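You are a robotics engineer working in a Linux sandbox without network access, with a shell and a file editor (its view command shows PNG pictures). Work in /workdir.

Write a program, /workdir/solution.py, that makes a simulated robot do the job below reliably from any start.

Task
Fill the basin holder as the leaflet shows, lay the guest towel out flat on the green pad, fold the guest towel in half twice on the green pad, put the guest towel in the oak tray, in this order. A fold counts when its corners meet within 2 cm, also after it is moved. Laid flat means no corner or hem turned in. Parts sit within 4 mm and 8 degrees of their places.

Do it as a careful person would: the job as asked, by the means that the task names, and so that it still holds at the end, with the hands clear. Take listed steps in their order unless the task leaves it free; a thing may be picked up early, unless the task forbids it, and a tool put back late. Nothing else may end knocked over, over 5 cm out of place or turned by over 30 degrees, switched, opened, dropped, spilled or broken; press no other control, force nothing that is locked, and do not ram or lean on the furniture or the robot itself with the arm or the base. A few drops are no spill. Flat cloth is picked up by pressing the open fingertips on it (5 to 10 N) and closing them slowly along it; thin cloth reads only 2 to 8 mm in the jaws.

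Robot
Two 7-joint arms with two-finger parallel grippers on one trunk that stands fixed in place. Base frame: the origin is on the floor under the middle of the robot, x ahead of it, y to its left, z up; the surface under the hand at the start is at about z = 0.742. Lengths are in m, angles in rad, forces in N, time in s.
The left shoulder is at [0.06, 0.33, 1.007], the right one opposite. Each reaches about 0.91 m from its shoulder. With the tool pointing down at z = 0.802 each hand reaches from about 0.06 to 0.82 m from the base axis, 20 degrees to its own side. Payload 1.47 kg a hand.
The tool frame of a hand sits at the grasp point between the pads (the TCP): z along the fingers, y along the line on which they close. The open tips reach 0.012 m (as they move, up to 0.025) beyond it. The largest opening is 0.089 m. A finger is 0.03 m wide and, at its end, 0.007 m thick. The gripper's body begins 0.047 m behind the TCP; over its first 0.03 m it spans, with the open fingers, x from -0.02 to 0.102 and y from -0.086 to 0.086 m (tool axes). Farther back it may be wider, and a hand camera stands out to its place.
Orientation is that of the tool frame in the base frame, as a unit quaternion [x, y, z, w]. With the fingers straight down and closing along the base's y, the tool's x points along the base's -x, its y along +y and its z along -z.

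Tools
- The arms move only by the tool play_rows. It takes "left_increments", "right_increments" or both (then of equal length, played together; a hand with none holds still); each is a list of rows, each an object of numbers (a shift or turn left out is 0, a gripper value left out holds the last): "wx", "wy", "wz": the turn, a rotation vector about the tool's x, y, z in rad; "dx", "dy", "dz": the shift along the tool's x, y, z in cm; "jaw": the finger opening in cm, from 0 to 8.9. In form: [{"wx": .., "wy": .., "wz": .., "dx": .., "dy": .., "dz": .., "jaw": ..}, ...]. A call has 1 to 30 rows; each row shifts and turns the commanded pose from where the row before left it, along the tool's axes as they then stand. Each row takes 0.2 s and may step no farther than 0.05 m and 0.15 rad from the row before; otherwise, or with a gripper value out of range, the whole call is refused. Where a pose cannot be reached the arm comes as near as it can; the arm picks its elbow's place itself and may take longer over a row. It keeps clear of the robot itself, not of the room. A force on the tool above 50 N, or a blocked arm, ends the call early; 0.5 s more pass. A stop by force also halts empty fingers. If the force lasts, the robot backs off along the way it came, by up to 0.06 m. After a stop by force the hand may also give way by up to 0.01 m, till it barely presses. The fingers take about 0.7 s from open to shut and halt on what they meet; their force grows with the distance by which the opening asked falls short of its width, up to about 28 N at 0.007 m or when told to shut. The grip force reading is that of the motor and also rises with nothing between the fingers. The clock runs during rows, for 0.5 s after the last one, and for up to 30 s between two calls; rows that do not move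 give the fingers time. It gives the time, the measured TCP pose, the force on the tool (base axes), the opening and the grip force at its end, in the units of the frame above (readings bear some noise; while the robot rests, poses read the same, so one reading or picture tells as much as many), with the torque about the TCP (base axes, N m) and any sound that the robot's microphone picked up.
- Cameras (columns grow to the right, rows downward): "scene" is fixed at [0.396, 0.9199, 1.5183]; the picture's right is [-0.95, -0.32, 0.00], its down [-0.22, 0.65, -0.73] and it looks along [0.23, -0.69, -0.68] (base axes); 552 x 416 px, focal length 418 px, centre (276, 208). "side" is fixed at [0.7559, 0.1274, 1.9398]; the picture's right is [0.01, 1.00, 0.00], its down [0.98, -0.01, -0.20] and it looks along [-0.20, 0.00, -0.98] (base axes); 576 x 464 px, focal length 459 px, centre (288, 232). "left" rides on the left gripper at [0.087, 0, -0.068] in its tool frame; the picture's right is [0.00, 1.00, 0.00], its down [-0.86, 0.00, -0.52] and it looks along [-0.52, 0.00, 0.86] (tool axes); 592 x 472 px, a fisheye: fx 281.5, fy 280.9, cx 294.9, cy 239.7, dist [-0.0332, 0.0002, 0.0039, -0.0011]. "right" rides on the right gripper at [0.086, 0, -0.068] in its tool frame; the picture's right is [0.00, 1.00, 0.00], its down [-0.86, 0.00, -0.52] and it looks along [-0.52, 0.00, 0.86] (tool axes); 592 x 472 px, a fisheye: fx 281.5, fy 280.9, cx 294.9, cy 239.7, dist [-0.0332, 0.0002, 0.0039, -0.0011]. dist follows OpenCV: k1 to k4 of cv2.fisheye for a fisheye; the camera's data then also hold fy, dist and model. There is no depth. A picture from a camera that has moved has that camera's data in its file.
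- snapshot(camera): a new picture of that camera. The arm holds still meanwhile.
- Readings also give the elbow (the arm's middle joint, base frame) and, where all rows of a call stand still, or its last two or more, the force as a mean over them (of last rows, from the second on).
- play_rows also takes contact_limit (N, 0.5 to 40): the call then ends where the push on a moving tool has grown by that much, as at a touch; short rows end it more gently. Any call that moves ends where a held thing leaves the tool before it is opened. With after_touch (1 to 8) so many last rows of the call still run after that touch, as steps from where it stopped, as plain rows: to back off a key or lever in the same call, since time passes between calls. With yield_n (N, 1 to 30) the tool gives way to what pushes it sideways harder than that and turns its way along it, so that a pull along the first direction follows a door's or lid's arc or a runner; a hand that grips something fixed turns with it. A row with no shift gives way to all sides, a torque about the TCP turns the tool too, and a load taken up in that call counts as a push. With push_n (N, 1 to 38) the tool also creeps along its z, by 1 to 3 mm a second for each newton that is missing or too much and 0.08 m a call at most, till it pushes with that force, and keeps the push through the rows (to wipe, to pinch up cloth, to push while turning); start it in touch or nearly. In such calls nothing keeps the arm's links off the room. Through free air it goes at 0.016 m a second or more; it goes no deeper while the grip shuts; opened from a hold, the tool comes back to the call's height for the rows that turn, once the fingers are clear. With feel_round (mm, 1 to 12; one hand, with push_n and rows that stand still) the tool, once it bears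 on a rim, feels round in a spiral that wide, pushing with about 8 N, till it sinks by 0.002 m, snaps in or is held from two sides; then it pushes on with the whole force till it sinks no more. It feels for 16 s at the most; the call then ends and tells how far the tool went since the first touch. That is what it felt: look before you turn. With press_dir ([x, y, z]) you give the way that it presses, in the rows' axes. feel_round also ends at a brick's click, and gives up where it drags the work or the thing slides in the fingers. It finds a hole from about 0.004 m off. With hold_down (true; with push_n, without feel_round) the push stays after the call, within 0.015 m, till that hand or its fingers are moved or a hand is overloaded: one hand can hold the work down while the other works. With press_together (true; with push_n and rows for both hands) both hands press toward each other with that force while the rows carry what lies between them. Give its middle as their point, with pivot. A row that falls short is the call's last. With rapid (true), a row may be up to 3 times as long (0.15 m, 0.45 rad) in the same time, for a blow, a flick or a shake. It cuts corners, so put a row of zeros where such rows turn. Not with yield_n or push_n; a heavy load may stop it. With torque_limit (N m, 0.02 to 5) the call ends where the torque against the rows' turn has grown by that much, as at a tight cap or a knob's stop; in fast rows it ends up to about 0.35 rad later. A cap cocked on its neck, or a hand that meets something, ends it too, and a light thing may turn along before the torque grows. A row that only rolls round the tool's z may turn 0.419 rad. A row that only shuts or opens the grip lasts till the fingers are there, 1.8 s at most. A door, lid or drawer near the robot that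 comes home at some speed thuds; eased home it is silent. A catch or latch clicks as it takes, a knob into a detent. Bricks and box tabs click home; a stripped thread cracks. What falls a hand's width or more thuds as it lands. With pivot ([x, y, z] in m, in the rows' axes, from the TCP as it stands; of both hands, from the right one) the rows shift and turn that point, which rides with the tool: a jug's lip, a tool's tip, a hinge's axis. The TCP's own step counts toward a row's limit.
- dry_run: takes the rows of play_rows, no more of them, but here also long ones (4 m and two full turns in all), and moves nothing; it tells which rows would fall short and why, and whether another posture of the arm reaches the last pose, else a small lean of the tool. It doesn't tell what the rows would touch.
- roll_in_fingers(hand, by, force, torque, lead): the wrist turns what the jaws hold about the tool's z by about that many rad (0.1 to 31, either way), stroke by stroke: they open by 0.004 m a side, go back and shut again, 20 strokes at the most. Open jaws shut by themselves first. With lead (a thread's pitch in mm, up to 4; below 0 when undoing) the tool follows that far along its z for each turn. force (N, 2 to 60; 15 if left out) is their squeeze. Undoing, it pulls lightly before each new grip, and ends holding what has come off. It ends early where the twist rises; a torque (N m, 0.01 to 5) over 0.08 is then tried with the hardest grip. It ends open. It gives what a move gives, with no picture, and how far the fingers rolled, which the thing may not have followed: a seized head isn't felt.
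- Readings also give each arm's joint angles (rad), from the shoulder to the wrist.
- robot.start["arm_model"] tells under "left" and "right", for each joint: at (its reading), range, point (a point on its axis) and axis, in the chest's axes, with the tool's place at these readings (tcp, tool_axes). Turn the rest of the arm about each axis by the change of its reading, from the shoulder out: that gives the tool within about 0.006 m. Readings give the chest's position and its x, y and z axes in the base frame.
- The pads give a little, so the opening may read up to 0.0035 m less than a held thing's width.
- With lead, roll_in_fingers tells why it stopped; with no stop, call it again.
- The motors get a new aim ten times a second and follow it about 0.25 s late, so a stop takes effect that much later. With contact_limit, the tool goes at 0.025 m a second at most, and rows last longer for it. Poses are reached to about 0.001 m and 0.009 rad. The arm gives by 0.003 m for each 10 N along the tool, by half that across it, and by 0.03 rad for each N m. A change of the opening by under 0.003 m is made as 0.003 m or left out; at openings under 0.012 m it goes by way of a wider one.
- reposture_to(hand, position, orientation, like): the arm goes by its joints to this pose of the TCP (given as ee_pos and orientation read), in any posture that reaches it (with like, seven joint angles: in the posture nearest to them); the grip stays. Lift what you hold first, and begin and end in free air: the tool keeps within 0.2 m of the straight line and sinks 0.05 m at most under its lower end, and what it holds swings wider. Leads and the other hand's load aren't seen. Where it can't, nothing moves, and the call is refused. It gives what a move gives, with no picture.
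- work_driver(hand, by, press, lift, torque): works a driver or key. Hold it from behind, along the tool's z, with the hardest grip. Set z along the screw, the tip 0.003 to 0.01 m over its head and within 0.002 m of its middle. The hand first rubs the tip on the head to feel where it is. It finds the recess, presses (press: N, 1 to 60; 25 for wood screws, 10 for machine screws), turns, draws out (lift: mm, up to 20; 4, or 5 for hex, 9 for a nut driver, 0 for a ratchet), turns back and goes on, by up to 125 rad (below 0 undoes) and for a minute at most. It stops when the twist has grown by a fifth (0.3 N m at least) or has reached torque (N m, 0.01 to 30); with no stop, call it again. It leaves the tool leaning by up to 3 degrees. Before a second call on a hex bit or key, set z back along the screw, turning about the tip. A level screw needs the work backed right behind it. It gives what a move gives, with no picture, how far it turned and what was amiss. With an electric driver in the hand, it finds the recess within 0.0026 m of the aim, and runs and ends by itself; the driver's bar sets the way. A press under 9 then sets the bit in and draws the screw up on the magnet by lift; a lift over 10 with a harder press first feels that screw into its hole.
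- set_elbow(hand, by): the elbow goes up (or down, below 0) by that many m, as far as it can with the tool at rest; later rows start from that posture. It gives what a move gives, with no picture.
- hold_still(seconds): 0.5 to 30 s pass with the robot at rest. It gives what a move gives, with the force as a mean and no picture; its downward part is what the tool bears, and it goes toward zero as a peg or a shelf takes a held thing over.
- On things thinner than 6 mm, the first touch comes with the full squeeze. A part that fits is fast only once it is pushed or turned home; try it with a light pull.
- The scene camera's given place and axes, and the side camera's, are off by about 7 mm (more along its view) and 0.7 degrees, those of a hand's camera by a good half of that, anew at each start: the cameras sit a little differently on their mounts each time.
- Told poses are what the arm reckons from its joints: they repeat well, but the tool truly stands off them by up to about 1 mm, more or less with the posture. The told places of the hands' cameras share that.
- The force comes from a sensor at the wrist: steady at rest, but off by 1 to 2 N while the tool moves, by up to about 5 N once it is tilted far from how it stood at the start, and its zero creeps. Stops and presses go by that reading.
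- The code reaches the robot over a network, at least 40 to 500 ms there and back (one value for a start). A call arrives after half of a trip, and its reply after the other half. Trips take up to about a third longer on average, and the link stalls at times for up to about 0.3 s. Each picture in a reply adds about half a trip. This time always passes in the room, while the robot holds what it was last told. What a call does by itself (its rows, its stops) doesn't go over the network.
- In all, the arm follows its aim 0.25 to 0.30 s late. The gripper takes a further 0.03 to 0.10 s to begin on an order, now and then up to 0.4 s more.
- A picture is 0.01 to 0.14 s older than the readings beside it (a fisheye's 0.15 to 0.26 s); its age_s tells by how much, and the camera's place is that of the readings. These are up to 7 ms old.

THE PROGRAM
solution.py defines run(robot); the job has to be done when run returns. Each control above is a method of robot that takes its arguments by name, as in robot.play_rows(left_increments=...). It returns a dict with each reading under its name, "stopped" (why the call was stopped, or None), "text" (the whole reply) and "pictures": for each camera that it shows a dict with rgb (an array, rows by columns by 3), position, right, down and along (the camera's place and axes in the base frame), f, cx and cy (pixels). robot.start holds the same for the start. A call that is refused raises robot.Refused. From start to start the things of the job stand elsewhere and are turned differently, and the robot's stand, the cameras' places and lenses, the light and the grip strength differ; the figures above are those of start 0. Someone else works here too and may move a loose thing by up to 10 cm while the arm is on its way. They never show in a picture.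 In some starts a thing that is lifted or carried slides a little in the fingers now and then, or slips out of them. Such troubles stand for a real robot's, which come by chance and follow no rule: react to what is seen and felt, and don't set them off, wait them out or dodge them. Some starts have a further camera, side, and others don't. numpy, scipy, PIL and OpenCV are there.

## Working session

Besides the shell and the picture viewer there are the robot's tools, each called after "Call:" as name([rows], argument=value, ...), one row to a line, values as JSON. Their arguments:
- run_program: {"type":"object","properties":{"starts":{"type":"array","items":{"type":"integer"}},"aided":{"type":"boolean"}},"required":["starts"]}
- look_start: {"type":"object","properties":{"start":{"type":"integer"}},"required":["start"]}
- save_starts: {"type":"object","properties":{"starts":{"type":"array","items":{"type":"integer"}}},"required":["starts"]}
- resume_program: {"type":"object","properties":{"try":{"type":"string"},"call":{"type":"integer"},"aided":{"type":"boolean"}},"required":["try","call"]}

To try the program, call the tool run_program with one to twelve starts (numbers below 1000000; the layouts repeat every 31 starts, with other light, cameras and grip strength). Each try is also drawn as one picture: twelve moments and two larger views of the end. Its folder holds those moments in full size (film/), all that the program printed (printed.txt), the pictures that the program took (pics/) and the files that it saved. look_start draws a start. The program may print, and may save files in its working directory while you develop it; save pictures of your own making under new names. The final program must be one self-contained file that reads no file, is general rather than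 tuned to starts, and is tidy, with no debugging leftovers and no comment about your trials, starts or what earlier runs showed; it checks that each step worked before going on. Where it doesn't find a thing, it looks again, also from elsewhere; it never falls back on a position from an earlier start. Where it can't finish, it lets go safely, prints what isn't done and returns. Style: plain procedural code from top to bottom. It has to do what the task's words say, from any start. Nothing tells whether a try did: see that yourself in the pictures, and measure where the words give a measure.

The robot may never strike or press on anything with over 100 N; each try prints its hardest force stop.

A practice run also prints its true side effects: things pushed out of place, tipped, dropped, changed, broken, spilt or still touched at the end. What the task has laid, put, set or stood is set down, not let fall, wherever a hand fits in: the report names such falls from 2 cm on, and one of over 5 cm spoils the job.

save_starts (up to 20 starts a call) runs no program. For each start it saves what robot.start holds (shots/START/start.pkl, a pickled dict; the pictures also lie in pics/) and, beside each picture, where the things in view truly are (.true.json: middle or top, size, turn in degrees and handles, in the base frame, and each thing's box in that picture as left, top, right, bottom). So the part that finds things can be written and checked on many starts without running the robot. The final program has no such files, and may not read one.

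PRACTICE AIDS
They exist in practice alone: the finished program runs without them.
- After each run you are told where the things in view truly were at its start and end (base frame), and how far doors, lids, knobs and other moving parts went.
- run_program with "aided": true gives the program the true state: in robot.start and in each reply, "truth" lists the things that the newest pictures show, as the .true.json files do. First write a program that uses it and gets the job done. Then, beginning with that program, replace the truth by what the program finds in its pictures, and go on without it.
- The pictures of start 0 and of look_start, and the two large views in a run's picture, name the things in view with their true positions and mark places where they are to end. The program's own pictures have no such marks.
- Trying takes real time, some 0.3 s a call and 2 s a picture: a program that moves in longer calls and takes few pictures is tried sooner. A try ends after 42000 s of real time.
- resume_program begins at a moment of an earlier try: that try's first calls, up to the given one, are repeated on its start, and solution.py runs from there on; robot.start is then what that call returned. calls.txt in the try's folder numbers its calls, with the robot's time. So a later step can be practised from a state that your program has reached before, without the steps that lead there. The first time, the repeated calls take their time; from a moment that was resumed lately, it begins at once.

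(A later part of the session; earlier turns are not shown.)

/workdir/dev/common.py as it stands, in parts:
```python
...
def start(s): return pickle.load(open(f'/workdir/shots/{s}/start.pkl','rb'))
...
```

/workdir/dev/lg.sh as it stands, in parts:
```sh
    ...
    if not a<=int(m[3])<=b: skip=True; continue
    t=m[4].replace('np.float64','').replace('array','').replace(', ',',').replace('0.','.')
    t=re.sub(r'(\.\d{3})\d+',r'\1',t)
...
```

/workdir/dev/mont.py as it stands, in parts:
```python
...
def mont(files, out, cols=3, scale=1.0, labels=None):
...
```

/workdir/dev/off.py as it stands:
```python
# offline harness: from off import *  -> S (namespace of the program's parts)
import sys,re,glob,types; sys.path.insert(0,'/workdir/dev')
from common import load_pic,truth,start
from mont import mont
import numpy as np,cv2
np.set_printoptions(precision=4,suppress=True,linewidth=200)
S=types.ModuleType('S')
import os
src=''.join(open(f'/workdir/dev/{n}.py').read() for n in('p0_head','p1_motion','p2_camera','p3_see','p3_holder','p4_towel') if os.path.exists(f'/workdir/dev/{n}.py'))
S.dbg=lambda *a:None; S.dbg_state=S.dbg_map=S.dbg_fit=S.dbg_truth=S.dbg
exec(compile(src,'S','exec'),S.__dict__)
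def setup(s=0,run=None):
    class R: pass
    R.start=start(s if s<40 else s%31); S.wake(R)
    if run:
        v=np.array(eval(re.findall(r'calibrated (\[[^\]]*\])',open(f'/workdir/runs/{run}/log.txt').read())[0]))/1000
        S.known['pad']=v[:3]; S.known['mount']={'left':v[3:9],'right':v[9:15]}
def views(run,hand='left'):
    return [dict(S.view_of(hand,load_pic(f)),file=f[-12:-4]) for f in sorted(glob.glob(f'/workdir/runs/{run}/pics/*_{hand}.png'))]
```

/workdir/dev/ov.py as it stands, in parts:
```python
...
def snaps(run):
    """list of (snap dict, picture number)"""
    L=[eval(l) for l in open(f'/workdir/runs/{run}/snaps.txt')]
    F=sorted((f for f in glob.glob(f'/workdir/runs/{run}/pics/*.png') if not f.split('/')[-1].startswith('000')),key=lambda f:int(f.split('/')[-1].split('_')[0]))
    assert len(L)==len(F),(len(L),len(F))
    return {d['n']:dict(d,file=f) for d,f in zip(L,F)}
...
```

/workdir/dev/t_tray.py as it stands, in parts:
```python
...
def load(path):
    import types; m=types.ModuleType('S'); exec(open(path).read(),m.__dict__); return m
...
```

```bash
cd /workdir; sed -n 263,270p runs/030_start14/joints.txt | cut -c1-110; grep -n -B1 -A1 "c269\]" runs/030_start14/log.txt | cut -c1-420; ls runs/030_start14/pics | grep -E "^(3[2-9]|4)" | head -0; F() { grep -vE 'seated\?|locate (tooth|basin|hand|mouth)|track basin|aim ERR|released|changed by as much' runs/030_start$1/log.txt | sed 's/np.float64//g; s/array//g; s/np\.//g' | cut -c1-190; }
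for s in 11 1 12 22 24 27 28 2 9; do echo "== $s"; F $s | sed -n '/TIPPED wrapped/,$p' | grep -E "plan|gripped|TROUBLE|stock|!" | sed 's/stock ERR.*soap/stock soap/; s/hold.*//' | cut -c1-150; done
```

```text
205-[461/1947 c266] track wrapped soap [-0.  0.  0.] 0.64
206:[465/1961 c269]    ! play_rows stopped in row 1 (left hand): the force on the tool changed by as much as was asked; the commanded pose now lies on the row's line, as far along as th
207:[465/1961 c269] TROUBLE the fingers met something on their way to the wrapped soap
208-[478/2011 c277] track basin holder [-0.  0. -0.] 0.85
== 11
[279/1189 c163] TROUBLE the harness tipped the wrapped soap
[289/1229 c171] stock soap? tilt90 foot0.742 
[301/1277 c178] stock soap? tilt90 foot0.742 
[311/1320 c184] stock soap[1, 1, 0] tilt90 foot0.742 yaw0.4 
[311/1320 c184] plan wrapped soap [(([0.574, 0.253, 0.773]), (-2.3), (-0.5)), (([0.639, 0.481, 0.783]), (0.25), (1.07))]
[324/1366 c191] gripped 0.0500 ERR soap[1, 0, 0] tilt90 foot0.742 yaw32.8
[357/1504 c206] stock soap[1, 0, 0] yaw-1.2 
[357/1504 c206] plan wrapped soap [(([0.661, 0.486, 0.79 ]), (0.24), (0.0)), (([0.41 , 0.343, 0.8  ]), (0.1), (0.0))]
[367/1548 c213] gripped 0.0504 ERR soap[1, 0, 0] tilt0 foot0.74 yaw-2.1
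[388/1659 c223]    ! play_rows the left tool went since the first touch: [-0.0035, 0.0023, -0.0218]
[388/1659 c223]    ! play_rows stopped in row 10 (left hand): it sank and bears again, or is held from two sides; the commanded pose is now the measur
[408/1736 c235] stock soap[1, 0, 2] yaw-1.1 
== 1
[432/1734 c242] TROUBLE the harness tipped the wrapped soap
[443/1769 c250] stock soap[-2, 1, 0] tilt90 foot0.74 yaw-1.0 
[443/1770 c250] plan wrapped soap [(([0.564, 0.532, 0.771]), (0.52), (-0.5)), (([0.653, 0.409, 0.783]), (0.13), (1.07))]
[455/1804 c256] TROUBLE the fingers missed the wrapped soap
[466/1841 c264] stock soap[-2, 0, 0] tilt90 foot0.74 yaw-0.1 
[466/1842 c264] plan wrapped soap [(([0.611, 0.567, 0.77 ]), (0.56), (-0.35)), (([0.653, 0.409, 0.779]), (0.13), (1.22))]
[478/1881 c271] gripped 0.0499 ERR soap[-2, -1, 0] tilt90 foot0.74 yaw-37.2
[490/1931 c275]    ! play_rows left hand out of reach, approached as far as the arm can: row 1 (row 1: joint 2, 5 at its end (1 is at the shoulder); s
[511/1999 c287] stock soap[-1, 0, 0] tilt90 foot0.74 yaw-0.0 
[511/2000 c287] plan wrapped soap [(([0.642, 0.407, 0.766]), (0.14), (0.0)), (([0.558, 0.478, 0.766]), (-1.05), (0.0))]
[522/2036 c294] gripped 0.0499 ERR soap[-2, -1, 0] tilt90 foot0.74 yaw-5.8
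[545/2123 c307] stock soap[-1, 0, 0] tilt90 foot0.74 yaw1.0 
[545/2123 c307] plan wrapped soap [(([0.548, 0.495, 0.771]), (2.11), (-0.5)), (([0.653, 0.409, 0.783]), (0.13), (1.07))]
[560/2169 c314] gripped 0.0499 ERR soap[1, -2, 0] tilt90 foot0.74 yaw-89.6
[589/2281 c329] stock soap[-1, -1, 0] yaw-1.0 
[589/2281 c329] plan wrapped soap [(([0.672, 0.411, 0.79 ]), (0.12), (0.0)), (([0.532, 0.294, 0.8  ]), (0.01), (0.0))]
[600/2314 c336] gripped 0.0499 ERR soap[-1, -1, 0] tilt0 foot0.74 yaw-0.5
[630/2440 c356] stock soap[-1, -1, 2] yaw-0.8 
== 12
[302/1273 c182] TROUBLE the harness tipped the wrapped soap
[312/1312 c190] stock soap[1, 0, 0] tilt90 foot0.74 yaw0.3 
[312/1312 c190] plan wrapped soap [(([0.673, 0.29 , 0.766]), (0.84), (0.0)), (([0.578, 0.382, 0.766]), (-1.24), (0.0))]
[324/1356 c197] gripped 0.0500 ERR soap[-1, -2, 0] tilt90 foot0.74 yaw-26.0
[348/1458 c210] stock soap[0, -1, 0] tilt90 foot0.74 yaw0.0 
[348/1458 c210] plan wrapped soap [(([0.572, 0.399, 0.771]), (1.9), (-0.5)), (([0.658, 0.322, 0.783]), (-0.01), (1.07))]
[362/1508 c217] gripped 0.0500 ERR soap[2, -2, 0] tilt90 foot0.74 yaw-37.8
[384/1610 c230] stock soap[0, 0, 0] yaw0.6 
[384/1610 c230] plan wrapped soap [(([0.679, 0.321, 0.79 ]), (-0.01), (0.0)), (([0.484, 0.309, 0.8  ]), (-0.88), (0.0))]
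[397/1654 c238] gripped 0.0500 ERR soap[0, 0, -1] tilt0 foot0.74 yaw-0.3
[426/1779 c258] stock soap[0, -1, 2] yaw-0.3 
== 22
[284/1203 c159] TROUBLE the harness tipped the wrapped soap
[295/1248 c167] stock soap[0, -1, 0] tilt90 foot0.74 yaw-0.2 
[295/1249 c167] plan wrapped soap [(([0.645, 0.294, 0.767]), (0.55), (0.1)), (([0.577, 0.368, 0.767]), (-1.27), (0.1))]
[308/1298 c174] gripped 0.0501 ERR soap[-1, 0, 0] tilt90 foot0.74 yaw-12.7
[333/1406 c187] stock soap[0, -1, 0] tilt90 foot0.74 yaw-0.1 
[333/1406 c187] plan wrapped soap [(([0.572, 0.383, 0.771]), (1.87), (-0.5)), (([0.658, 0.349, 0.783]), (0.03), (1.07))]
[348/1463 c194] gripped 0.0501 ERR soap[0, -1, 0] tilt90 foot0.74 yaw57.7
[379/1591 c210] stock soap[0, -1, 0] yaw-0.1 
[379/1591 c210] plan wrapped soap [(([0.68 , 0.348, 0.79 ]), (0.03), (0.0)), (([0.467, 0.281, 0.801]), (-0.52), (0.0))]
[390/1635 c217] gripped 0.0501 ERR soap[1, 0, 0] tilt0 foot0.74 yaw-0.2
[393/1645 c218]    ! play_rows stopped in row 6 (left hand): the held thing left the tool; the commanded pose is now the measured one
[393/1645 c218] TROUBLE a move was cut short: stopped in row 6 (left hand): the held thing left the tool; the commanded pose is now the measured one
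[403/1687 c226] stock soap[-1, -1, 0] yaw1.6 
[403/1687 c226] plan wrapped soap [(([0.682, 0.345, 0.79 ]), (0.03), (0.0)), (([0.467, 0.281, 0.801]), (-0.52), (0.0))]
[417/1738 c234] gripped 0.0501 ERR soap[0, 0, -1] tilt0 foot0.74 yaw-0.5
[450/1879 c254] stock soap[0, 0, 2] yaw0.3 
== 24
[415/1816 c203] TROUBLE the harness tipped the wrapped soap
[427/1855 c211] stock soap[0, -1, 0] tilt90 foot0.74 yaw-1.1 
[427/1855 c211] plan wrapped soap [(([0.519, 0.264, 0.771]), (2.01), (-0.5)), (([0.645, 0.205, 0.783]), (-0.21), (1.07))]
[442/1904 c218] gripped 0.0499 ERR soap[1, -1, 0] tilt90 foot0.74 yaw38.6
[475/2017 c233] stock soap[0, -1, 0] yaw0.2 
[475/2017 c233] plan wrapped soap [(([0.665, 0.199, 0.79 ]), (-0.21), (0.0)), (([0.301, 0.12 , 0.801]), (1.36), (0.0))]
[488/2065 c241] gripped 0.0499 ERR soap[1, 0, 0] tilt0 foot0.74 yaw-0.3
[524/2221 c262] stock soap[0, 0, 0] yaw0.1 
== 27
[333/1351 c166] TROUBLE the harness tipped the wrapped soap
[345/1396 c174] stock soap[1, 1, 0] tilt90 foot0.74 yaw0.1 
[357/1440 c180] stock soap[1, 1, 0] tilt90 foot0.74 yaw0.3 
[357/1441 c180] plan wrapped soap [(([0.603, 0.41 , 0.766]), (0.07), (0.0)), (([0.548, 0.508, 0.766]), (-0.99), (0.0))]
[370/1489 c187] gripped 0.0499 ERR soap[-1, 0, 0] tilt90 foot0.74 yaw-2.9
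[397/1599 c201] stock soap[0, 0, 0] tilt90 foot0.74 yaw0.5 
[409/1643 c207] stock soap[0, 0, 0] tilt90 foot0.74 yaw0.7 
[409/1643 c207] plan wrapped soap [(([0.537, 0.523, 0.771]), (2.16), (-0.5)), (([0.639, 0.481, 0.783]), (0.25), (1.07))]
[425/1697 c214] gripped 0.0499 ERR soap[0, 0, 0] tilt90 foot0.74 yaw89.1
[459/1819 c229] stock soap[0, 1, 0] yaw-0.2 
[471/1859 c235] stock soap[0, 1, 0] yaw0.1 
[471/1859 c235] plan wrapped soap [(([0.66 , 0.486, 0.79 ]), (0.25), (0.0)), (([0.542, 0.278, 0.8  ]), (0.03), (0.0))]
[483/1899 c242] gripped 0.0499 ERR soap[0, 0, 0] tilt0 foot0.74 yaw-0.1
[518/2031 c261] stock soap[1, 0, 0] yaw-0.1 
[530/2072 c267] stock soap[0, 1, 0] yaw-0.0 
== 28
[308/1283 c176] TROUBLE the harness tipped the wrapped soap
[321/1333 c184] stock soap? tilt90 foot0.74 
[331/1374 c190] stock soap[0, 0, 0] tilt90 foot0.74 yaw0.4 
[331/1374 c190] plan wrapped soap [(([0.54 , 0.456, 0.771]), (2.01), (-0.5)), (([0.656, 0.382, 0.783]), (0.09), (1.07))]
[346/1427 c197] gripped 0.0502 ERR soap[1, -1, 0] tilt90 foot0.74 yaw45.0
[377/1556 c213] stock soap[0, -1, 0] yaw0.5 
[377/1556 c213] plan wrapped soap [(([0.679, 0.383, 0.79 ]), (0.1), (0.0)), (([0.69 , 0.267, 0.801]), (0.04), (0.0))]
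[388/1600 c220] gripped 0.0502 ERR soap[0, 0, -1] tilt0 foot0.74 yaw0.8
[419/1738 c239] stock soap[0, 0, 0] yaw0.3 
== 2
[259/1073 c161] TROUBLE the harness tipped the wrapped soap
[269/1116 c169] stock soap? tilt90 foot0.74 
[279/1158 c175] stock soap[0, 0, 0] tilt90 foot0.74 yaw0.6 
[279/1158 c175] plan wrapped soap [(([0.634, 0.43 , 0.771]), (1.74), (-0.5)), (([0.629, 0.511, 0.783]), (0.31), (1.07))]
[292/1210 c182] gripped 0.0500 ERR soap[1, -1, 0] tilt90 foot0.74 yaw2.1
[321/1334 c197] stock soap[1, 1, 0] yaw-1.0 
[321/1334 c197] plan wrapped soap [(([0.651, 0.518, 0.79 ]), (0.28), (0.0)), (([0.712, 0.26 , 0.8  ]), (-0.02), (0.0))]
[332/1375 c204] gripped 0.0500 ERR soap[0, -1, -1] tilt0 foot0.74 yaw0.1
[334/1383 c205]    ! play_rows stopped in row 5 (left hand): the held thing left the tool; the commanded pose is now the measured one
[334/1383 c205] TROUBLE a move was cut short: stopped in row 5 (left hand): the held thing left the tool; the commanded pose is now the measured one
[343/1420 c213] stock soap[1, 1, 0] yaw-2.3 
[343/1420 c213] plan wrapped soap [(([0.653, 0.515, 0.79 ]), (0.29), (0.0)), (([0.712, 0.26 , 0.8  ]), (-0.02), (0.0))]
[356/1466 c221] gripped 0.0500 ERR soap[1, -1, -1] tilt0 foot0.74 yaw0.6
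[383/1589 c239] stock soap[2, 0, 1] yaw0.7 
== 9
[401/1707 c190] TROUBLE the harness tipped the wrapped soap
[414/1754 c198] stock soap[0, -1, 0] tilt90 foot0.74 yaw-0.5 
[414/1754 c198] plan wrapped soap [(([0.581, 0.41 , 0.771]), (1.21), (-0.5)), (([0.616, 0.55 , 0.783]), (0.38), (1.07))]
[431/1812 c206] gripped 0.0499 ERR soap[0, -2, 0] tilt90 foot0.74 yaw-6.2
[465/1936 c221] stock soap[1, -1, 0] yaw-0.2 
[465/1936 c221] plan wrapped soap [(([0.639, 0.558, 0.79 ]), (0.36), (0.0)), (([0.46 , 0.347, 0.8  ]), (-1.11), (0.0))]
[478/1978 c228] gripped 0.0499 ERR soap[0, 0, 0] tilt0 foot0.74 yaw0.2
[510/2157 c236]    ! play_rows the left tool went since the first touch: [0.0, 0.0001, -0.0002]
[529/2227 c247] stock soap[0, 0, 2] yaw0.3 
```

```bash
cd /workdir/dev; cat > t_pics.py <<'E'
from ov import *
ims=[];labs=[]
for a in sys.argv[1:]:
    run,*ns=a.split(':'); sn=snaps(run)
    for n in map(int,ns): ims.append(cv2.imread(sn[n]['file'])); labs.append(f'{run} {n}')
mont(ims,'/workdir/v/p.png',3,1.0,labs)
E
python3 t_pics.py 030_start14:259:266:272 030_start24:116:121:125; sed -n 120,126p ../runs/030_start24/joints.txt | cut -c1-110
```

```text
170 play_rows l [0.32,0.21,0.92] [0.47,-0.6,-0.04,2.72,-0.03,1.01,0.31] e1.28 r [0.45,-0.52,1.02] [0.14,-0.17,
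172 play_rows l [0.47,0.28,0.88] [0.34,-0.09,-0.22,2.4,-0.03,0.82,0.14] e1.30 r [0.45,-0.52,1.02] [0.14,-0.17,
174 play_rows l [0.47,0.28,0.88] [0.34,-0.09,-0.22,2.4,-0.03,0.82,0.15] e1.30 r [0.45,-0.52,1.02] [0.14,-0.17,
175 play_rows l [0.47,0.28,0.84] [0.34,0.01,-0.22,2.44,-0.0,0.68,0.12] e1.30 r [0.45,-0.52,1.02] [0.14,-0.17,-
176 play_rows l [0.47,0.28,0.8] [0.33,0.11,-0.21,2.47,0.04,0.56,0.09] e1.29 r [0.45,-0.52,1.02] [0.14,-0.17,-0
177 play_rows l [0.47,0.28,0.8] [0.33,0.11,-0.21,2.47,0.04,0.56,0.09] e1.29 r [0.45,-0.52,1.02] [0.14,-0.17,-0
179 play_rows l [0.47,0.28,0.92] [0.33,-0.15,-0.2,2.35,-0.04,0.93,0.15] e1.30 r [0.45,-0.52,1.02] [0.14,-0.17,Traceback (most recent call last):
  File "/workdir/dev/t_pics.py", line 5, in <module>
    for n in map(int,ns): ims.append(cv2.imread(sn[n]['file'])); labs.append(f'{run} {n}')
                                                ~~^^^
KeyError: 272
```

```bash
cd /workdir; grep -E "^(26[3-9]|27[01]) " runs/030_start14/joints.txt | cut -c1-100; sed -n 264,271p runs/030_start14/calls.txt; echo; grep -E "^(11[6-9]|12[0-8]) " runs/030_start24/joints.txt | cut -c1-100; echo;  grep -E "^(25[0-7]|27[1-9]) " runs/030_start1/joints.txt | cut -c1-100; echo; grep -E "^(9[0-8]) " runs/030_start28/joints.txt | cut -c1-100; for s in 1 19; do tail -4 runs/029_start$s/log.txt | cut -c1-170; tail -9 runs/029_start$s/joints.txt | cut -c1-100; done; python3 -c "
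import pickle;d=pickle.load(open('shots/14/start.pkl','rb'));print(d['arm_model']['left']['range'])"; cd dev; python3 t_pics.py 030_start14:259:266:279 030_start24:116:121:125
```

```text
264 reposture_to l [0.45,0.38,1.06] [-0.17,-0.32,-0.06,2.12,0.18,1.32,-1.47] e1.30 r [0.45,-0.42,1.0
265 play_rows l [0.65,0.32,0.89] [-0.02,0.3,0.06,2.01,-0.3,0.53,-2.49] e1.27 r [0.45,-0.42,1.02] [0.
267 play_rows l [0.68,0.33,0.89] [-0.04,0.37,0.06,1.9,-0.29,0.56,-2.52] e1.26 r [0.45,-0.42,1.02] [0
268 play_rows l [0.68,0.33,0.81] [-0.01,0.51,0.02,1.94,-0.37,0.39,-2.44] e1.24 r [0.45,-0.42,1.02] [
269 play_rows l [0.68,0.33,0.79] [-0.01,0.55,0.01,1.93,-0.38,0.36,-2.43] e1.23 r [0.45,-0.42,1.02] [
270 play_rows l [0.68,0.33,0.79] [-0.01,0.55,0.01,1.93,-0.38,0.36,-2.43] e1.23 r [0.45,-0.42,1.02] [
271 play_rows l [0.67,0.33,0.89] [-0.06,0.37,0.09,1.91,-0.31,0.57,-2.51] e1.26 r [0.45,-0.42,1.02] [
264 457.0 s reposture_to
265 460.6 s play_rows
266 460.8 s snapshot
267 462.1 s play_rows
268 463.6 s play_rows
269 465.3 s play_rows
270 466.4 s play_rows
271 467.8 s play_rows

117 play_rows l [0.62,0.07,0.89] [0.5,0.59,-0.08,1.47,0.05,1.09,-0.11] e1.22 r [0.45,-0.52,1.02] [0.
118 play_rows l [0.62,0.07,0.84] [0.5,0.64,-0.08,1.52,0.05,1.0,-0.11] e1.21 r [0.45,-0.52,1.02] [0.1
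119 play_rows l [0.62,0.07,0.8] [0.5,0.69,-0.07,1.54,0.06,0.91,-0.12] e1.20 r [0.45,-0.52,1.02] [0.1
120 play_rows l [0.62,0.07,0.8] [0.5,0.69,-0.07,1.54,0.05,0.91,-0.12] e1.20 r [0.45,-0.52,1.02] [0.1
122 play_rows l [0.62,0.07,0.85] [0.5,0.63,-0.07,1.51,0.05,1.01,-0.11] e1.21 r [0.45,-0.52,1.02] [0.
123 play_rows l [0.45,0.16,0.85] [0.39,0.03,0.03,2.38,-0.0,0.74,-0.85] e1.30 r [0.45,-0.52,1.02] [0.
124 play_rows l [0.37,0.2,0.85] [0.39,-0.23,0.0,2.66,0.0,0.72,-1.18] e1.30 r [0.45,-0.52,1.02] [0.14
126 play_rows l [0.37,0.2,0.85] [0.39,-0.23,0.0,2.66,0.0,0.72,-1.18] e1.30 r [0.45,-0.52,1.02] [0.14
127 play_rows l [0.37,0.2,0.85] [0.39,-0.23,0.0,2.66,0.0,0.72,-1.18] e1.30 r [0.45,-0.52,1.02] [0.14
128 play_rows l [0.53,0.11,0.85] [0.48,0.3,-0.05,2.01,0.02,0.82,-0.02] e1.27 r [0.45,-0.52,1.02] [0.

251 play_rows l [0.56,0.53,0.89] [-0.16,0.83,-0.44,1.09,0.31,1.79,-0.04] e1.17 r [0.45,-0.42,1.02] [
253 play_rows l [0.56,0.53,0.89] [-0.15,0.83,-0.44,1.1,0.32,1.78,-0.02] e1.17 r [0.45,-0.42,1.02] [0
254 play_rows l [0.56,0.53,0.81] [-0.15,0.9,-0.42,1.21,0.34,1.61,-0.04] e1.15 r [0.45,-0.42,1.02] [0
255 play_rows l [0.56,0.53,0.77] [-0.15,0.96,-0.4,1.23,0.35,1.54,-0.05] e1.14 r [0.45,-0.42,1.02] [0
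256 play_rows l [0.56,0.53,0.77] [-0.15,0.96,-0.4,1.23,0.35,1.53,-0.05] e1.14 r [0.45,-0.42,1.02] [0
257 play_rows l [0.56,0.53,0.77] [-0.15,0.96,-0.4,1.23,0.35,1.53,-0.05] e1.14 r [0.45,-0.42,1.02] [0
272 play_rows l [0.61,0.57,0.95] [-0.2,1.02,-0.72,0.61,0.58,1.98,-0.04] e1.13 r [0.45,-0.42,1.02] [0
273 play_rows l [0.65,0.41,0.93] [0.96,0.39,-1.1,2.23,2.95,0.52,-2.64] e1.27 r [0.45,-0.42,1.02] [0.
274 play_rows l [0.65,0.41,0.81] [1.42,2.05,-1.31,2.26,3.07,0.87,-1.06] e0.86 r [0.45,-0.42,1.02] [0
275 play_rows l [0.65,0.41,0.81] [1.42,2.05,-1.31,2.26,3.07,0.87,-1.06] e0.86 r [0.45,-0.42,1.02] [0
276 play_rows l [0.65,0.41,0.81] [1.42,2.05,-1.31,2.26,3.07,0.87,-1.06] e0.86 r [0.45,-0.42,1.02] [0
277 play_rows l [0.65,0.41,0.83] [1.38,1.92,-1.36,2.29,3.0,0.89,-1.14] e0.90 r [0.45,-0.42,1.02] [0.
278 play_rows l [0.65,0.41,0.94] [1.34,1.67,-1.57,2.35,2.7,0.96,-1.2] e0.98 r [0.45,-0.42,1.02] [0.0
279 reposture_to l [0.65,0.41,0.94] [-0.11,0.41,-0.02,2.43,0.02,-0.91,0.0] e1.25 r [0.45,-0.42,1.02]

91 play_rows l [0.58,0.49,0.89] [-0.18,0.19,-0.19,2.13,0.49,0.61,2.02] e1.28 r [0.45,-0.42,1.02] [0.
92 play_rows l [0.58,0.49,0.89] [-0.18,0.19,-0.19,2.13,0.49,0.61,2.01] e1.28 r [0.45,-0.42,1.02] [0.
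94 play_rows l [0.6,0.48,0.89] [-0.15,0.25,-0.18,2.06,0.48,0.62,2.06] e1.28 r [0.45,-0.42,1.02] [0.0
95 play_rows l [0.6,0.48,0.81] [-0.19,0.4,-0.11,2.08,0.63,0.46,1.91] e1.26 r [0.45,-0.42,1.02] [0.04
96 play_rows l [0.6,0.48,0.77] [-0.23,0.5,-0.06,2.07,0.71,0.38,1.83] e1.24 r [0.45,-0.42,1.02] [0.04
97 play_rows l [0.6,0.48,0.77] [-0.23,0.5,-0.06,2.07,0.71,0.38,1.83] e1.24 r [0.45,-0.42,1.02] [0.04
98 play_rows l [0.6,0.48,0.77] [-0.23,0.5,-0.06,2.07,0.71,0.38,1.83] e1.24 r [0.45,-0.42,1.02] [0.04
[35/152 c17] track wrapped soap [-0.001 -0.001  0.   ] 0.81
[35/153 c17] LAY wrapped soap holder [0.575 0.411 0.749] -0.11
[43/176 c20]    ! play_rows stopped in row 1 (left hand): the force on the tool changed by as much as was asked; the commanded pose now lies on the row's line, as far alo
[43/176 c20] FAILED a move was cut short: stopped in row 1 (left hand): the force on the tool changed by as much as was asked; the commanded pose now lies on the row's li
12 play_rows l [0.53,0.47,1.06] [-0.05,-0.28,-0.26,2.21,0.1,0.78,-0.38] e1.30 r [0.45,-0.42,1.02] [-
14 play_rows l [0.45,0.38,1.06] [0.18,-0.34,-0.36,2.12,0.08,1.31,-1.38] e1.30 r [0.45,-0.42,1.02] [-
16 play_rows l [0.64,0.48,0.88] [0.08,0.53,-0.4,1.61,0.24,1.05,-0.14] e1.24 r [0.45,-0.42,1.02] [-0.
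18 play_rows l [0.63,0.46,0.88] [1.07,1.15,-1.21,1.84,-0.27,0.79,1.85] e1.11 r [0.45,-0.42,1.02] [-0
19 play_rows l [0.63,0.46,0.82] [1.02,1.26,-1.12,1.81,-0.23,0.75,1.93] e1.07 r [0.45,-0.42,1.02] [-0
20 play_rows l [0.63,0.46,0.79] [1.0,1.31,-1.09,1.78,-0.22,0.74,1.96] e1.06 r [0.45,-0.42,1.02] [-0.
21 play_rows l [0.63,0.46,0.79] [1.0,1.31,-1.09,1.78,-0.22,0.74,1.96] e1.06 r [0.45,-0.42,1.02] [-0.
22 play_rows l [0.63,0.45,0.93] [1.11,1.08,-1.28,1.85,-0.3,0.82,1.78] e1.13 r [0.45,-0.42,1.02] [-0.
23 reposture_to l [0.64,0.46,0.94] [0.23,0.53,-0.08,1.76,-1.23,1.35,2.26] e1.23 r [0.45,-0.42,1.02] 
[35/152 c17] track toothbrush tube [-0.002 -0.001  0.   ] 0.85
[35/153 c17] LAY toothbrush tube holder [0.566 0.365 0.75 ] 1.66
[42/174 c20]    ! play_rows stopped in row 1 (left hand): the force on the tool changed by as much as was asked; the commanded pose now lies on the row's line, as far alo
[42/174 c20] FAILED a move was cut short: stopped in row 1 (left hand): the force on the tool changed by as much as was asked; the commanded pose now lies on the row's li
12 play_rows l [0.53,0.47,1.06] [-0.08,-0.28,-0.24,2.21,0.11,0.78,-0.39] e1.30 r [0.45,-0.52,1.02] [
14 play_rows l [0.45,0.38,1.06] [0.15,-0.34,-0.34,2.12,0.09,1.31,-1.39] e1.30 r [0.45,-0.52,1.02] [-
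16 play_rows l [0.67,0.21,0.88] [0.32,0.59,-0.16,1.48,0.1,1.09,-0.06] e1.22 r [0.45,-0.52,1.02] [-0.
18 play_rows l [0.65,0.2,0.88] [1.62,1.23,-1.38,2.22,-0.45,-0.01,1.84] e1.10 r [0.45,-0.52,1.02] [-0
19 play_rows l [0.65,0.2,0.86] [1.6,1.3,-1.34,2.2,-0.41,-0.03,1.88] e1.07 r [0.45,-0.52,1.02] [-0.03
20 play_rows l [0.65,0.2,0.83] [1.59,1.35,-1.3,2.19,-0.38,-0.04,1.91] e1.06 r [0.45,-0.52,1.02] [-0.
21 play_rows l [0.65,0.2,0.83] [1.59,1.36,-1.3,2.19,-0.38,-0.04,1.91] e1.06 r [0.45,-0.52,1.02] [-0.
22 play_rows l [0.65,0.2,0.93] [1.66,1.11,-1.45,2.23,-0.44,0.04,1.72] e1.13 r [0.45,-0.52,1.02] [-0.
23 reposture_to l [0.65,0.2,0.94] [0.49,0.29,-0.02,2.11,-1.74,0.92,2.36] e1.27 r [0.45,-0.52,1.02] [
[[-3.05433, 3.05433], [-2.02458, 2.05949], [-3.05433, 3.05433], [-0.05236, 3.15905], [-3.05433, 3.05433], [-1.65806, 3.10669], [-3.05433, 3.05433]]
```

View /workdir/v/p.png

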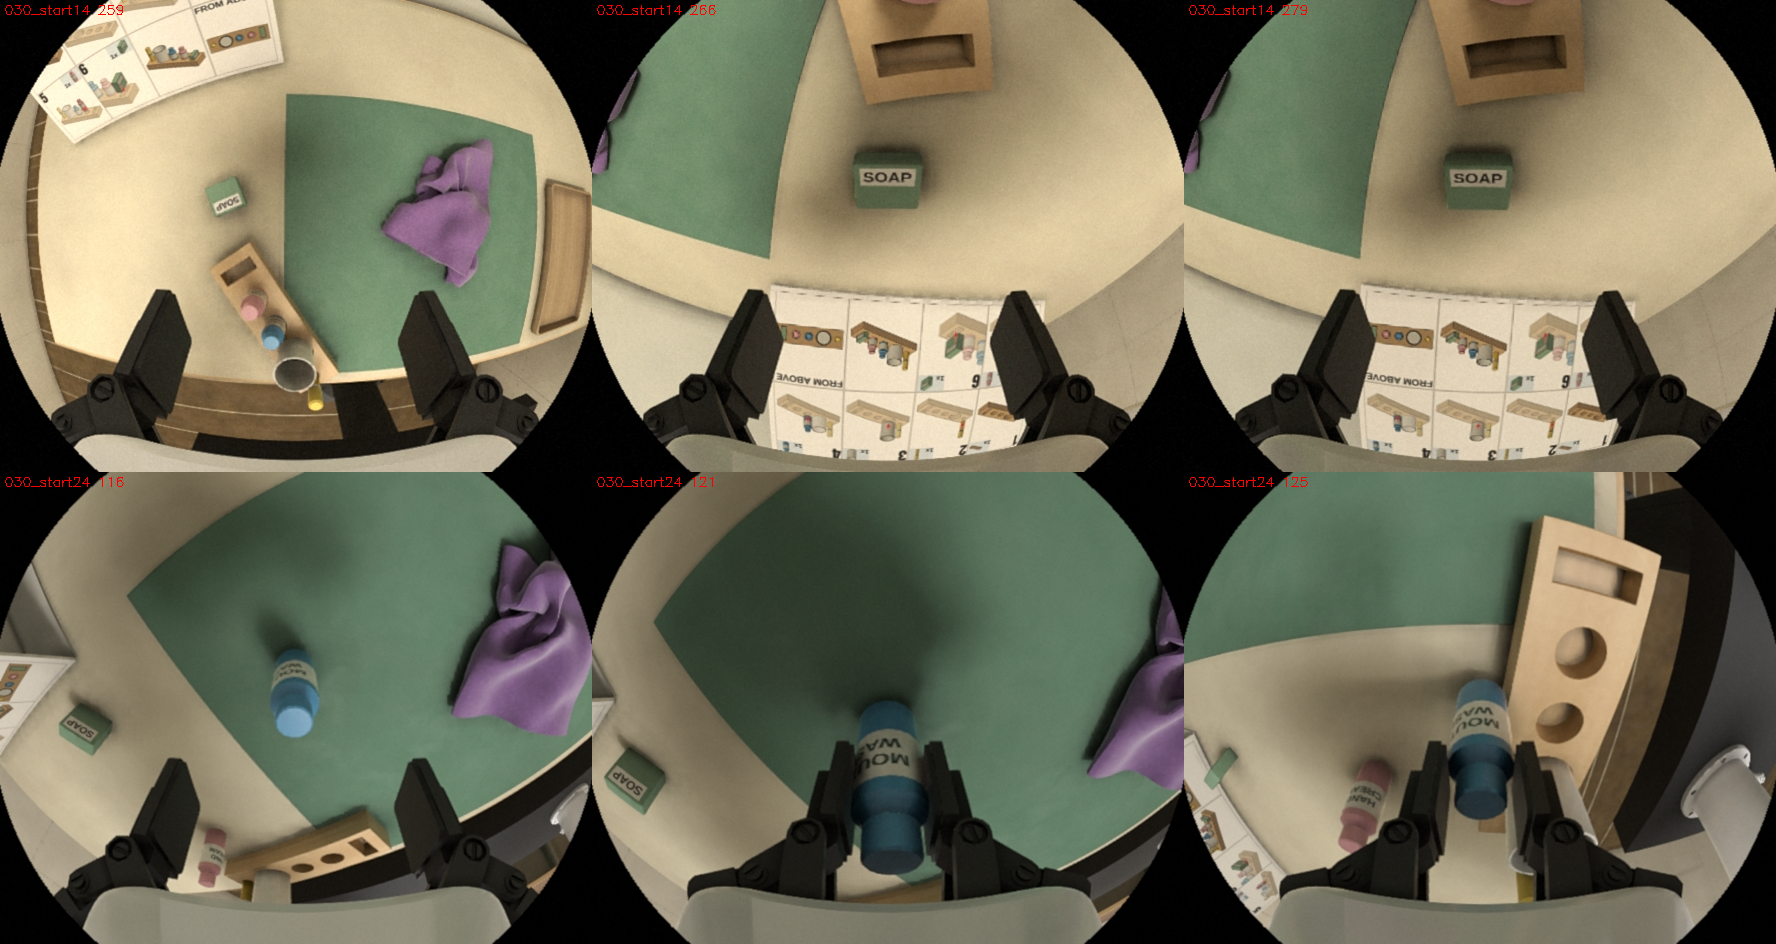

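```bash
cd /workdir; python3 - <<'E'
import glob,re
for d in sorted(glob.glob('runs/030_*')+glob.glob('runs/029_*')):
    J={int(l.split()[0]):l for l in open(d+'/joints.txt')}
    plan=None
    for l in open(d+'/log.txt'):
        if ' plan ' in l: plan=re.findall(r'float64\((-?[\d.]+)\)',l)
        if 'gripped' in l and 'tilt90' in l and plan and abs(float(plan[1])-float(plan[3]))>1:
            c=int(re.search(r' c(\d+)\]',l).group(1))
            f=lambda k:' '.join(J[k].split()[4:6]) if k in J else ''
            print(d[5:],plan,f(c+2),'|',f(c+4))
E
```

```text
029_start0 ['-1.35', '-0.5', '-1.05', '1.07'] [0.03,0.61,-0.24,1.62,-0.44,1.0,-1.26] e1.22 | [0.28,-0.02,-0.09,1.96,-0.12,0.76,0.26] e1.30
029_start0 ['-1.33', '-0.5', '-1.05', '1.07'] [-0.35,0.5,-0.18,1.68,1.23,1.32,-2.13] e1.24 | [-0.36,0.79,-0.15,1.66,1.35,1.23,-2.38] e1.18
029_start10 ['-0.06', '-0.35', '-1.31', '1.22'] [-0.66,0.79,0.17,1.32,1.03,1.57,-2.14] e1.18 | [-0.65,1.07,0.17,1.25,1.0,1.46,-2.32] e1.10
029_start14 ['-1.83', '0.8', '2.36', '-0.77'] [0.1,0.29,-0.36,1.9,1.04,0.89,1.32] e1.27 | [0.04,0.5,-0.28,1.94,1.38,0.75,1.08] e1.24
029_start16 ['-0.6', '0.95', '1.31', '-0.62'] [0.06,0.87,-0.53,0.92,0.92,1.8,0.98] e1.16 | [0.12,1.0,-0.52,1.13,0.97,1.55,0.79] e1.13
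029_start20 ['-2.62', '-0.35', '-0.26', '1.22'] [-0.4,0.25,-0.22,2.14,1.88,0.89,-2.35] e1.28 | [-0.44,0.62,-0.21,2.08,2.09,1.06,-2.66] e1.22
029_start26 ['0.07', '-0.35', '-0.79', '1.22'] [-0.04,0.42,-0.47,1.96,1.64,1.24,-2.27] e1.26 | [-0.14,0.76,-0.37,1.89,1.82,1.29,-2.53] e1.19
029_start3 ['-1.31', '-0.35', '0.26', '1.22'] [0.37,0.48,0.06,2.23,0.85,-0.93,-0.37] e1.24 | [0.34,0.92,0.04,2.1,0.67,-1.15,-0.11] e1.14
029_start5 ['2.09', '-0.5', '1.05', '1.07'] [0.6,0.68,-0.17,1.44,-1.06,1.23,2.0] e1.20 | [0.57,0.93,-0.16,1.41,-1.12,1.12,2.22] e1.14
030_start1 ['-1.64', '0.8', '2.88', '-0.77'] [0.56,0.22,-0.79,2.05,1.08,0.64,1.45] e1.28 | [0.46,0.52,-0.67,2.06,1.84,0.52,1.19] e1.24
030_start1 ['0.56', '-0.35', '0.13', '1.22'] [0.96,0.39,-1.1,2.23,2.95,0.52,-2.64] e1.27 | [1.42,2.05,-1.31,2.26,3.07,0.87,-1.06] e0.86
030_start1 ['2.11', '-0.5', '0.13', '1.07'] [0.81,0.67,-1.21,2.36,-0.59,-0.82,0.93] e1.23 | [0.63,1.15,-0.92,2.25,-0.21,-1.09,0.93] e1.10
030_start11 ['0.84', '-0.5', '-1.05', '1.07'] [-0.27,0.64,-0.47,1.54,1.31,1.56,-2.17] e1.21 | [-0.31,0.9,-0.4,1.52,1.41,1.47,-2.39] e1.15
030_start11 ['-2.3', '-0.5', '0.25', '1.07'] [0.4,0.24,-0.65,2.09,2.92,0.22,-2.79] e1.28 | [0.55,0.71,-0.77,2.15,2.99,0.62,-2.52] e1.20
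030_start12 ['-1.82', '0.8', '-1.57', '-0.77'] [0.56,0.78,-0.31,1.04,-0.51,1.6,-1.22] e1.18 | [0.54,0.91,-0.27,1.22,-0.52,1.35,-1.03] e1.15
030_start12 ['1.9', '-0.5', '-0.01', '1.07'] [0.66,0.4,-0.77,2.41,-0.33,-0.69,0.46] e1.26 | [0.52,0.93,-0.6,2.26,-0.14,-1.03,0.54] e1.15
030_start14 ['-0.48', '0.95', '1.57', '-0.62'] [0.38,0.59,-0.59,1.43,0.94,1.43,1.18] e1.23 | [0.36,0.78,-0.52,1.55,1.08,1.22,0.97] e1.18
030_start19 ['-0.4', '0.8', '2.09', '-0.77'] [0.02,0.86,-0.78,1.1,1.33,1.54,1.34] e1.17 | [0.04,1.03,-0.73,1.23,1.44,1.39,1.13] e1.13
030_start19 ['-2.9', '-0.5', '-0.24', '1.07'] [-0.72,0.41,1.0,1.87,-0.29,0.86,-0.95] e1.26 | [0.15,0.24,0.02,1.88,0.17,0.84,-1.26] e1.28
030_start19 ['-1.61', '-0.5', '-0.08', '1.07'] [0.57,0.69,-0.22,1.38,-0.34,1.28,-1.09] e1.20 | [0.53,-0.02,-0.35,1.96,-0.12,0.76,0.25] e1.30
030_start19 ['-1.75', '-0.5', '-0.16', '1.07'] [-0.01,0.47,0.22,2.16,0.14,-0.56,-0.2] e1.24 | [0.01,0.91,0.2,2.01,0.06,-0.84,-0.19] e1.15
030_start2 ['-0.45', '0.95', '1.05', '-0.62'] [0.28,0.83,-0.41,0.96,0.81,1.75,1.0] e1.17 | [0.33,0.95,-0.4,1.16,0.86,1.49,0.82] e1.14
030_start2 ['1.74', '-0.5', '0.31', '1.07'] [0.67,0.74,-1.28,2.34,-0.64,-0.86,1.03] e1.21 | [0.49,1.2,-0.97,2.24,-0.22,-1.1,1.0] e1.09
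030_start22 ['-0.14', '-0.35', '-0.52', '1.22'] [-0.72,0.29,0.32,2.1,1.73,0.83,-2.35] e1.27 | [-0.69,0.66,0.27,2.01,1.88,0.86,-2.71] e1.21
030_start22 ['1.87', '-0.5', '0.03', '1.07'] [0.7,0.45,-0.88,2.4,-0.39,-0.71,0.55] e1.26 | [0.54,0.98,-0.67,2.26,-0.16,-1.05,0.62] e1.14
030_start24 ['-0.46', '-0.35', '-2.09', '1.22'] [-0.06,1.02,0.23,0.93,0.88,1.79,-2.06] e1.12 | [-0.02,1.28,0.18,0.85,0.86,1.7,-2.22] e1.04
030_start24 ['2.01', '-0.5', '-0.21', '1.07'] [-0.27,0.21,0.47,2.1,-3.01,0.22,2.92] e1.28 | [-0.59,0.72,0.77,2.15,-3.0,0.62,2.53] e1.20
030_start27 ['1.78', '-0.35', '1.31', '1.22'] [1.09,1.0,-0.84,1.3,-0.52,1.38,1.93] e1.14 | [1.02,1.24,-0.75,1.24,-0.46,1.28,2.09] e1.07
030_start27 ['2.16', '-0.5', '0.25', '1.07'] [0.73,0.77,-1.3,2.33,-0.65,-0.86,1.07] e1.21 | [0.55,1.2,-0.98,2.24,-0.23,-1.09,1.01] e1.09
030_start28 ['-0.73', '0.95', '-1.31', '-0.62'] [0.51,0.86,-0.68,1.06,-0.11,1.52,-1.32] e1.17 | [0.52,1.0,-0.64,1.24,-0.06,1.23,-1.2] e1.13
030_start28 ['2.01', '-0.5', '0.09', '1.07'] [0.65,0.47,-0.89,2.39,-0.39,-0.71,0.57] e1.25 | [0.48,0.98,-0.67,2.25,-0.15,-1.04,0.63] e1.14
030_start9 ['-0.98', '0.8', '-1.83', '-0.77'] [0.86,0.7,-0.56,1.34,-0.42,1.32,-1.31] e1.20 | [0.83,0.89,-0.53,1.44,-0.39,1.08,-1.16] e1.16
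030_start9 ['1.21', '-0.5', '0.38', '1.07'] [0.51,0.59,-1.13,2.37,-0.55,-0.78,0.83] e1.24 | [0.34,1.09,-0.85,2.26,-0.2,-1.08,0.84] e1.11
```

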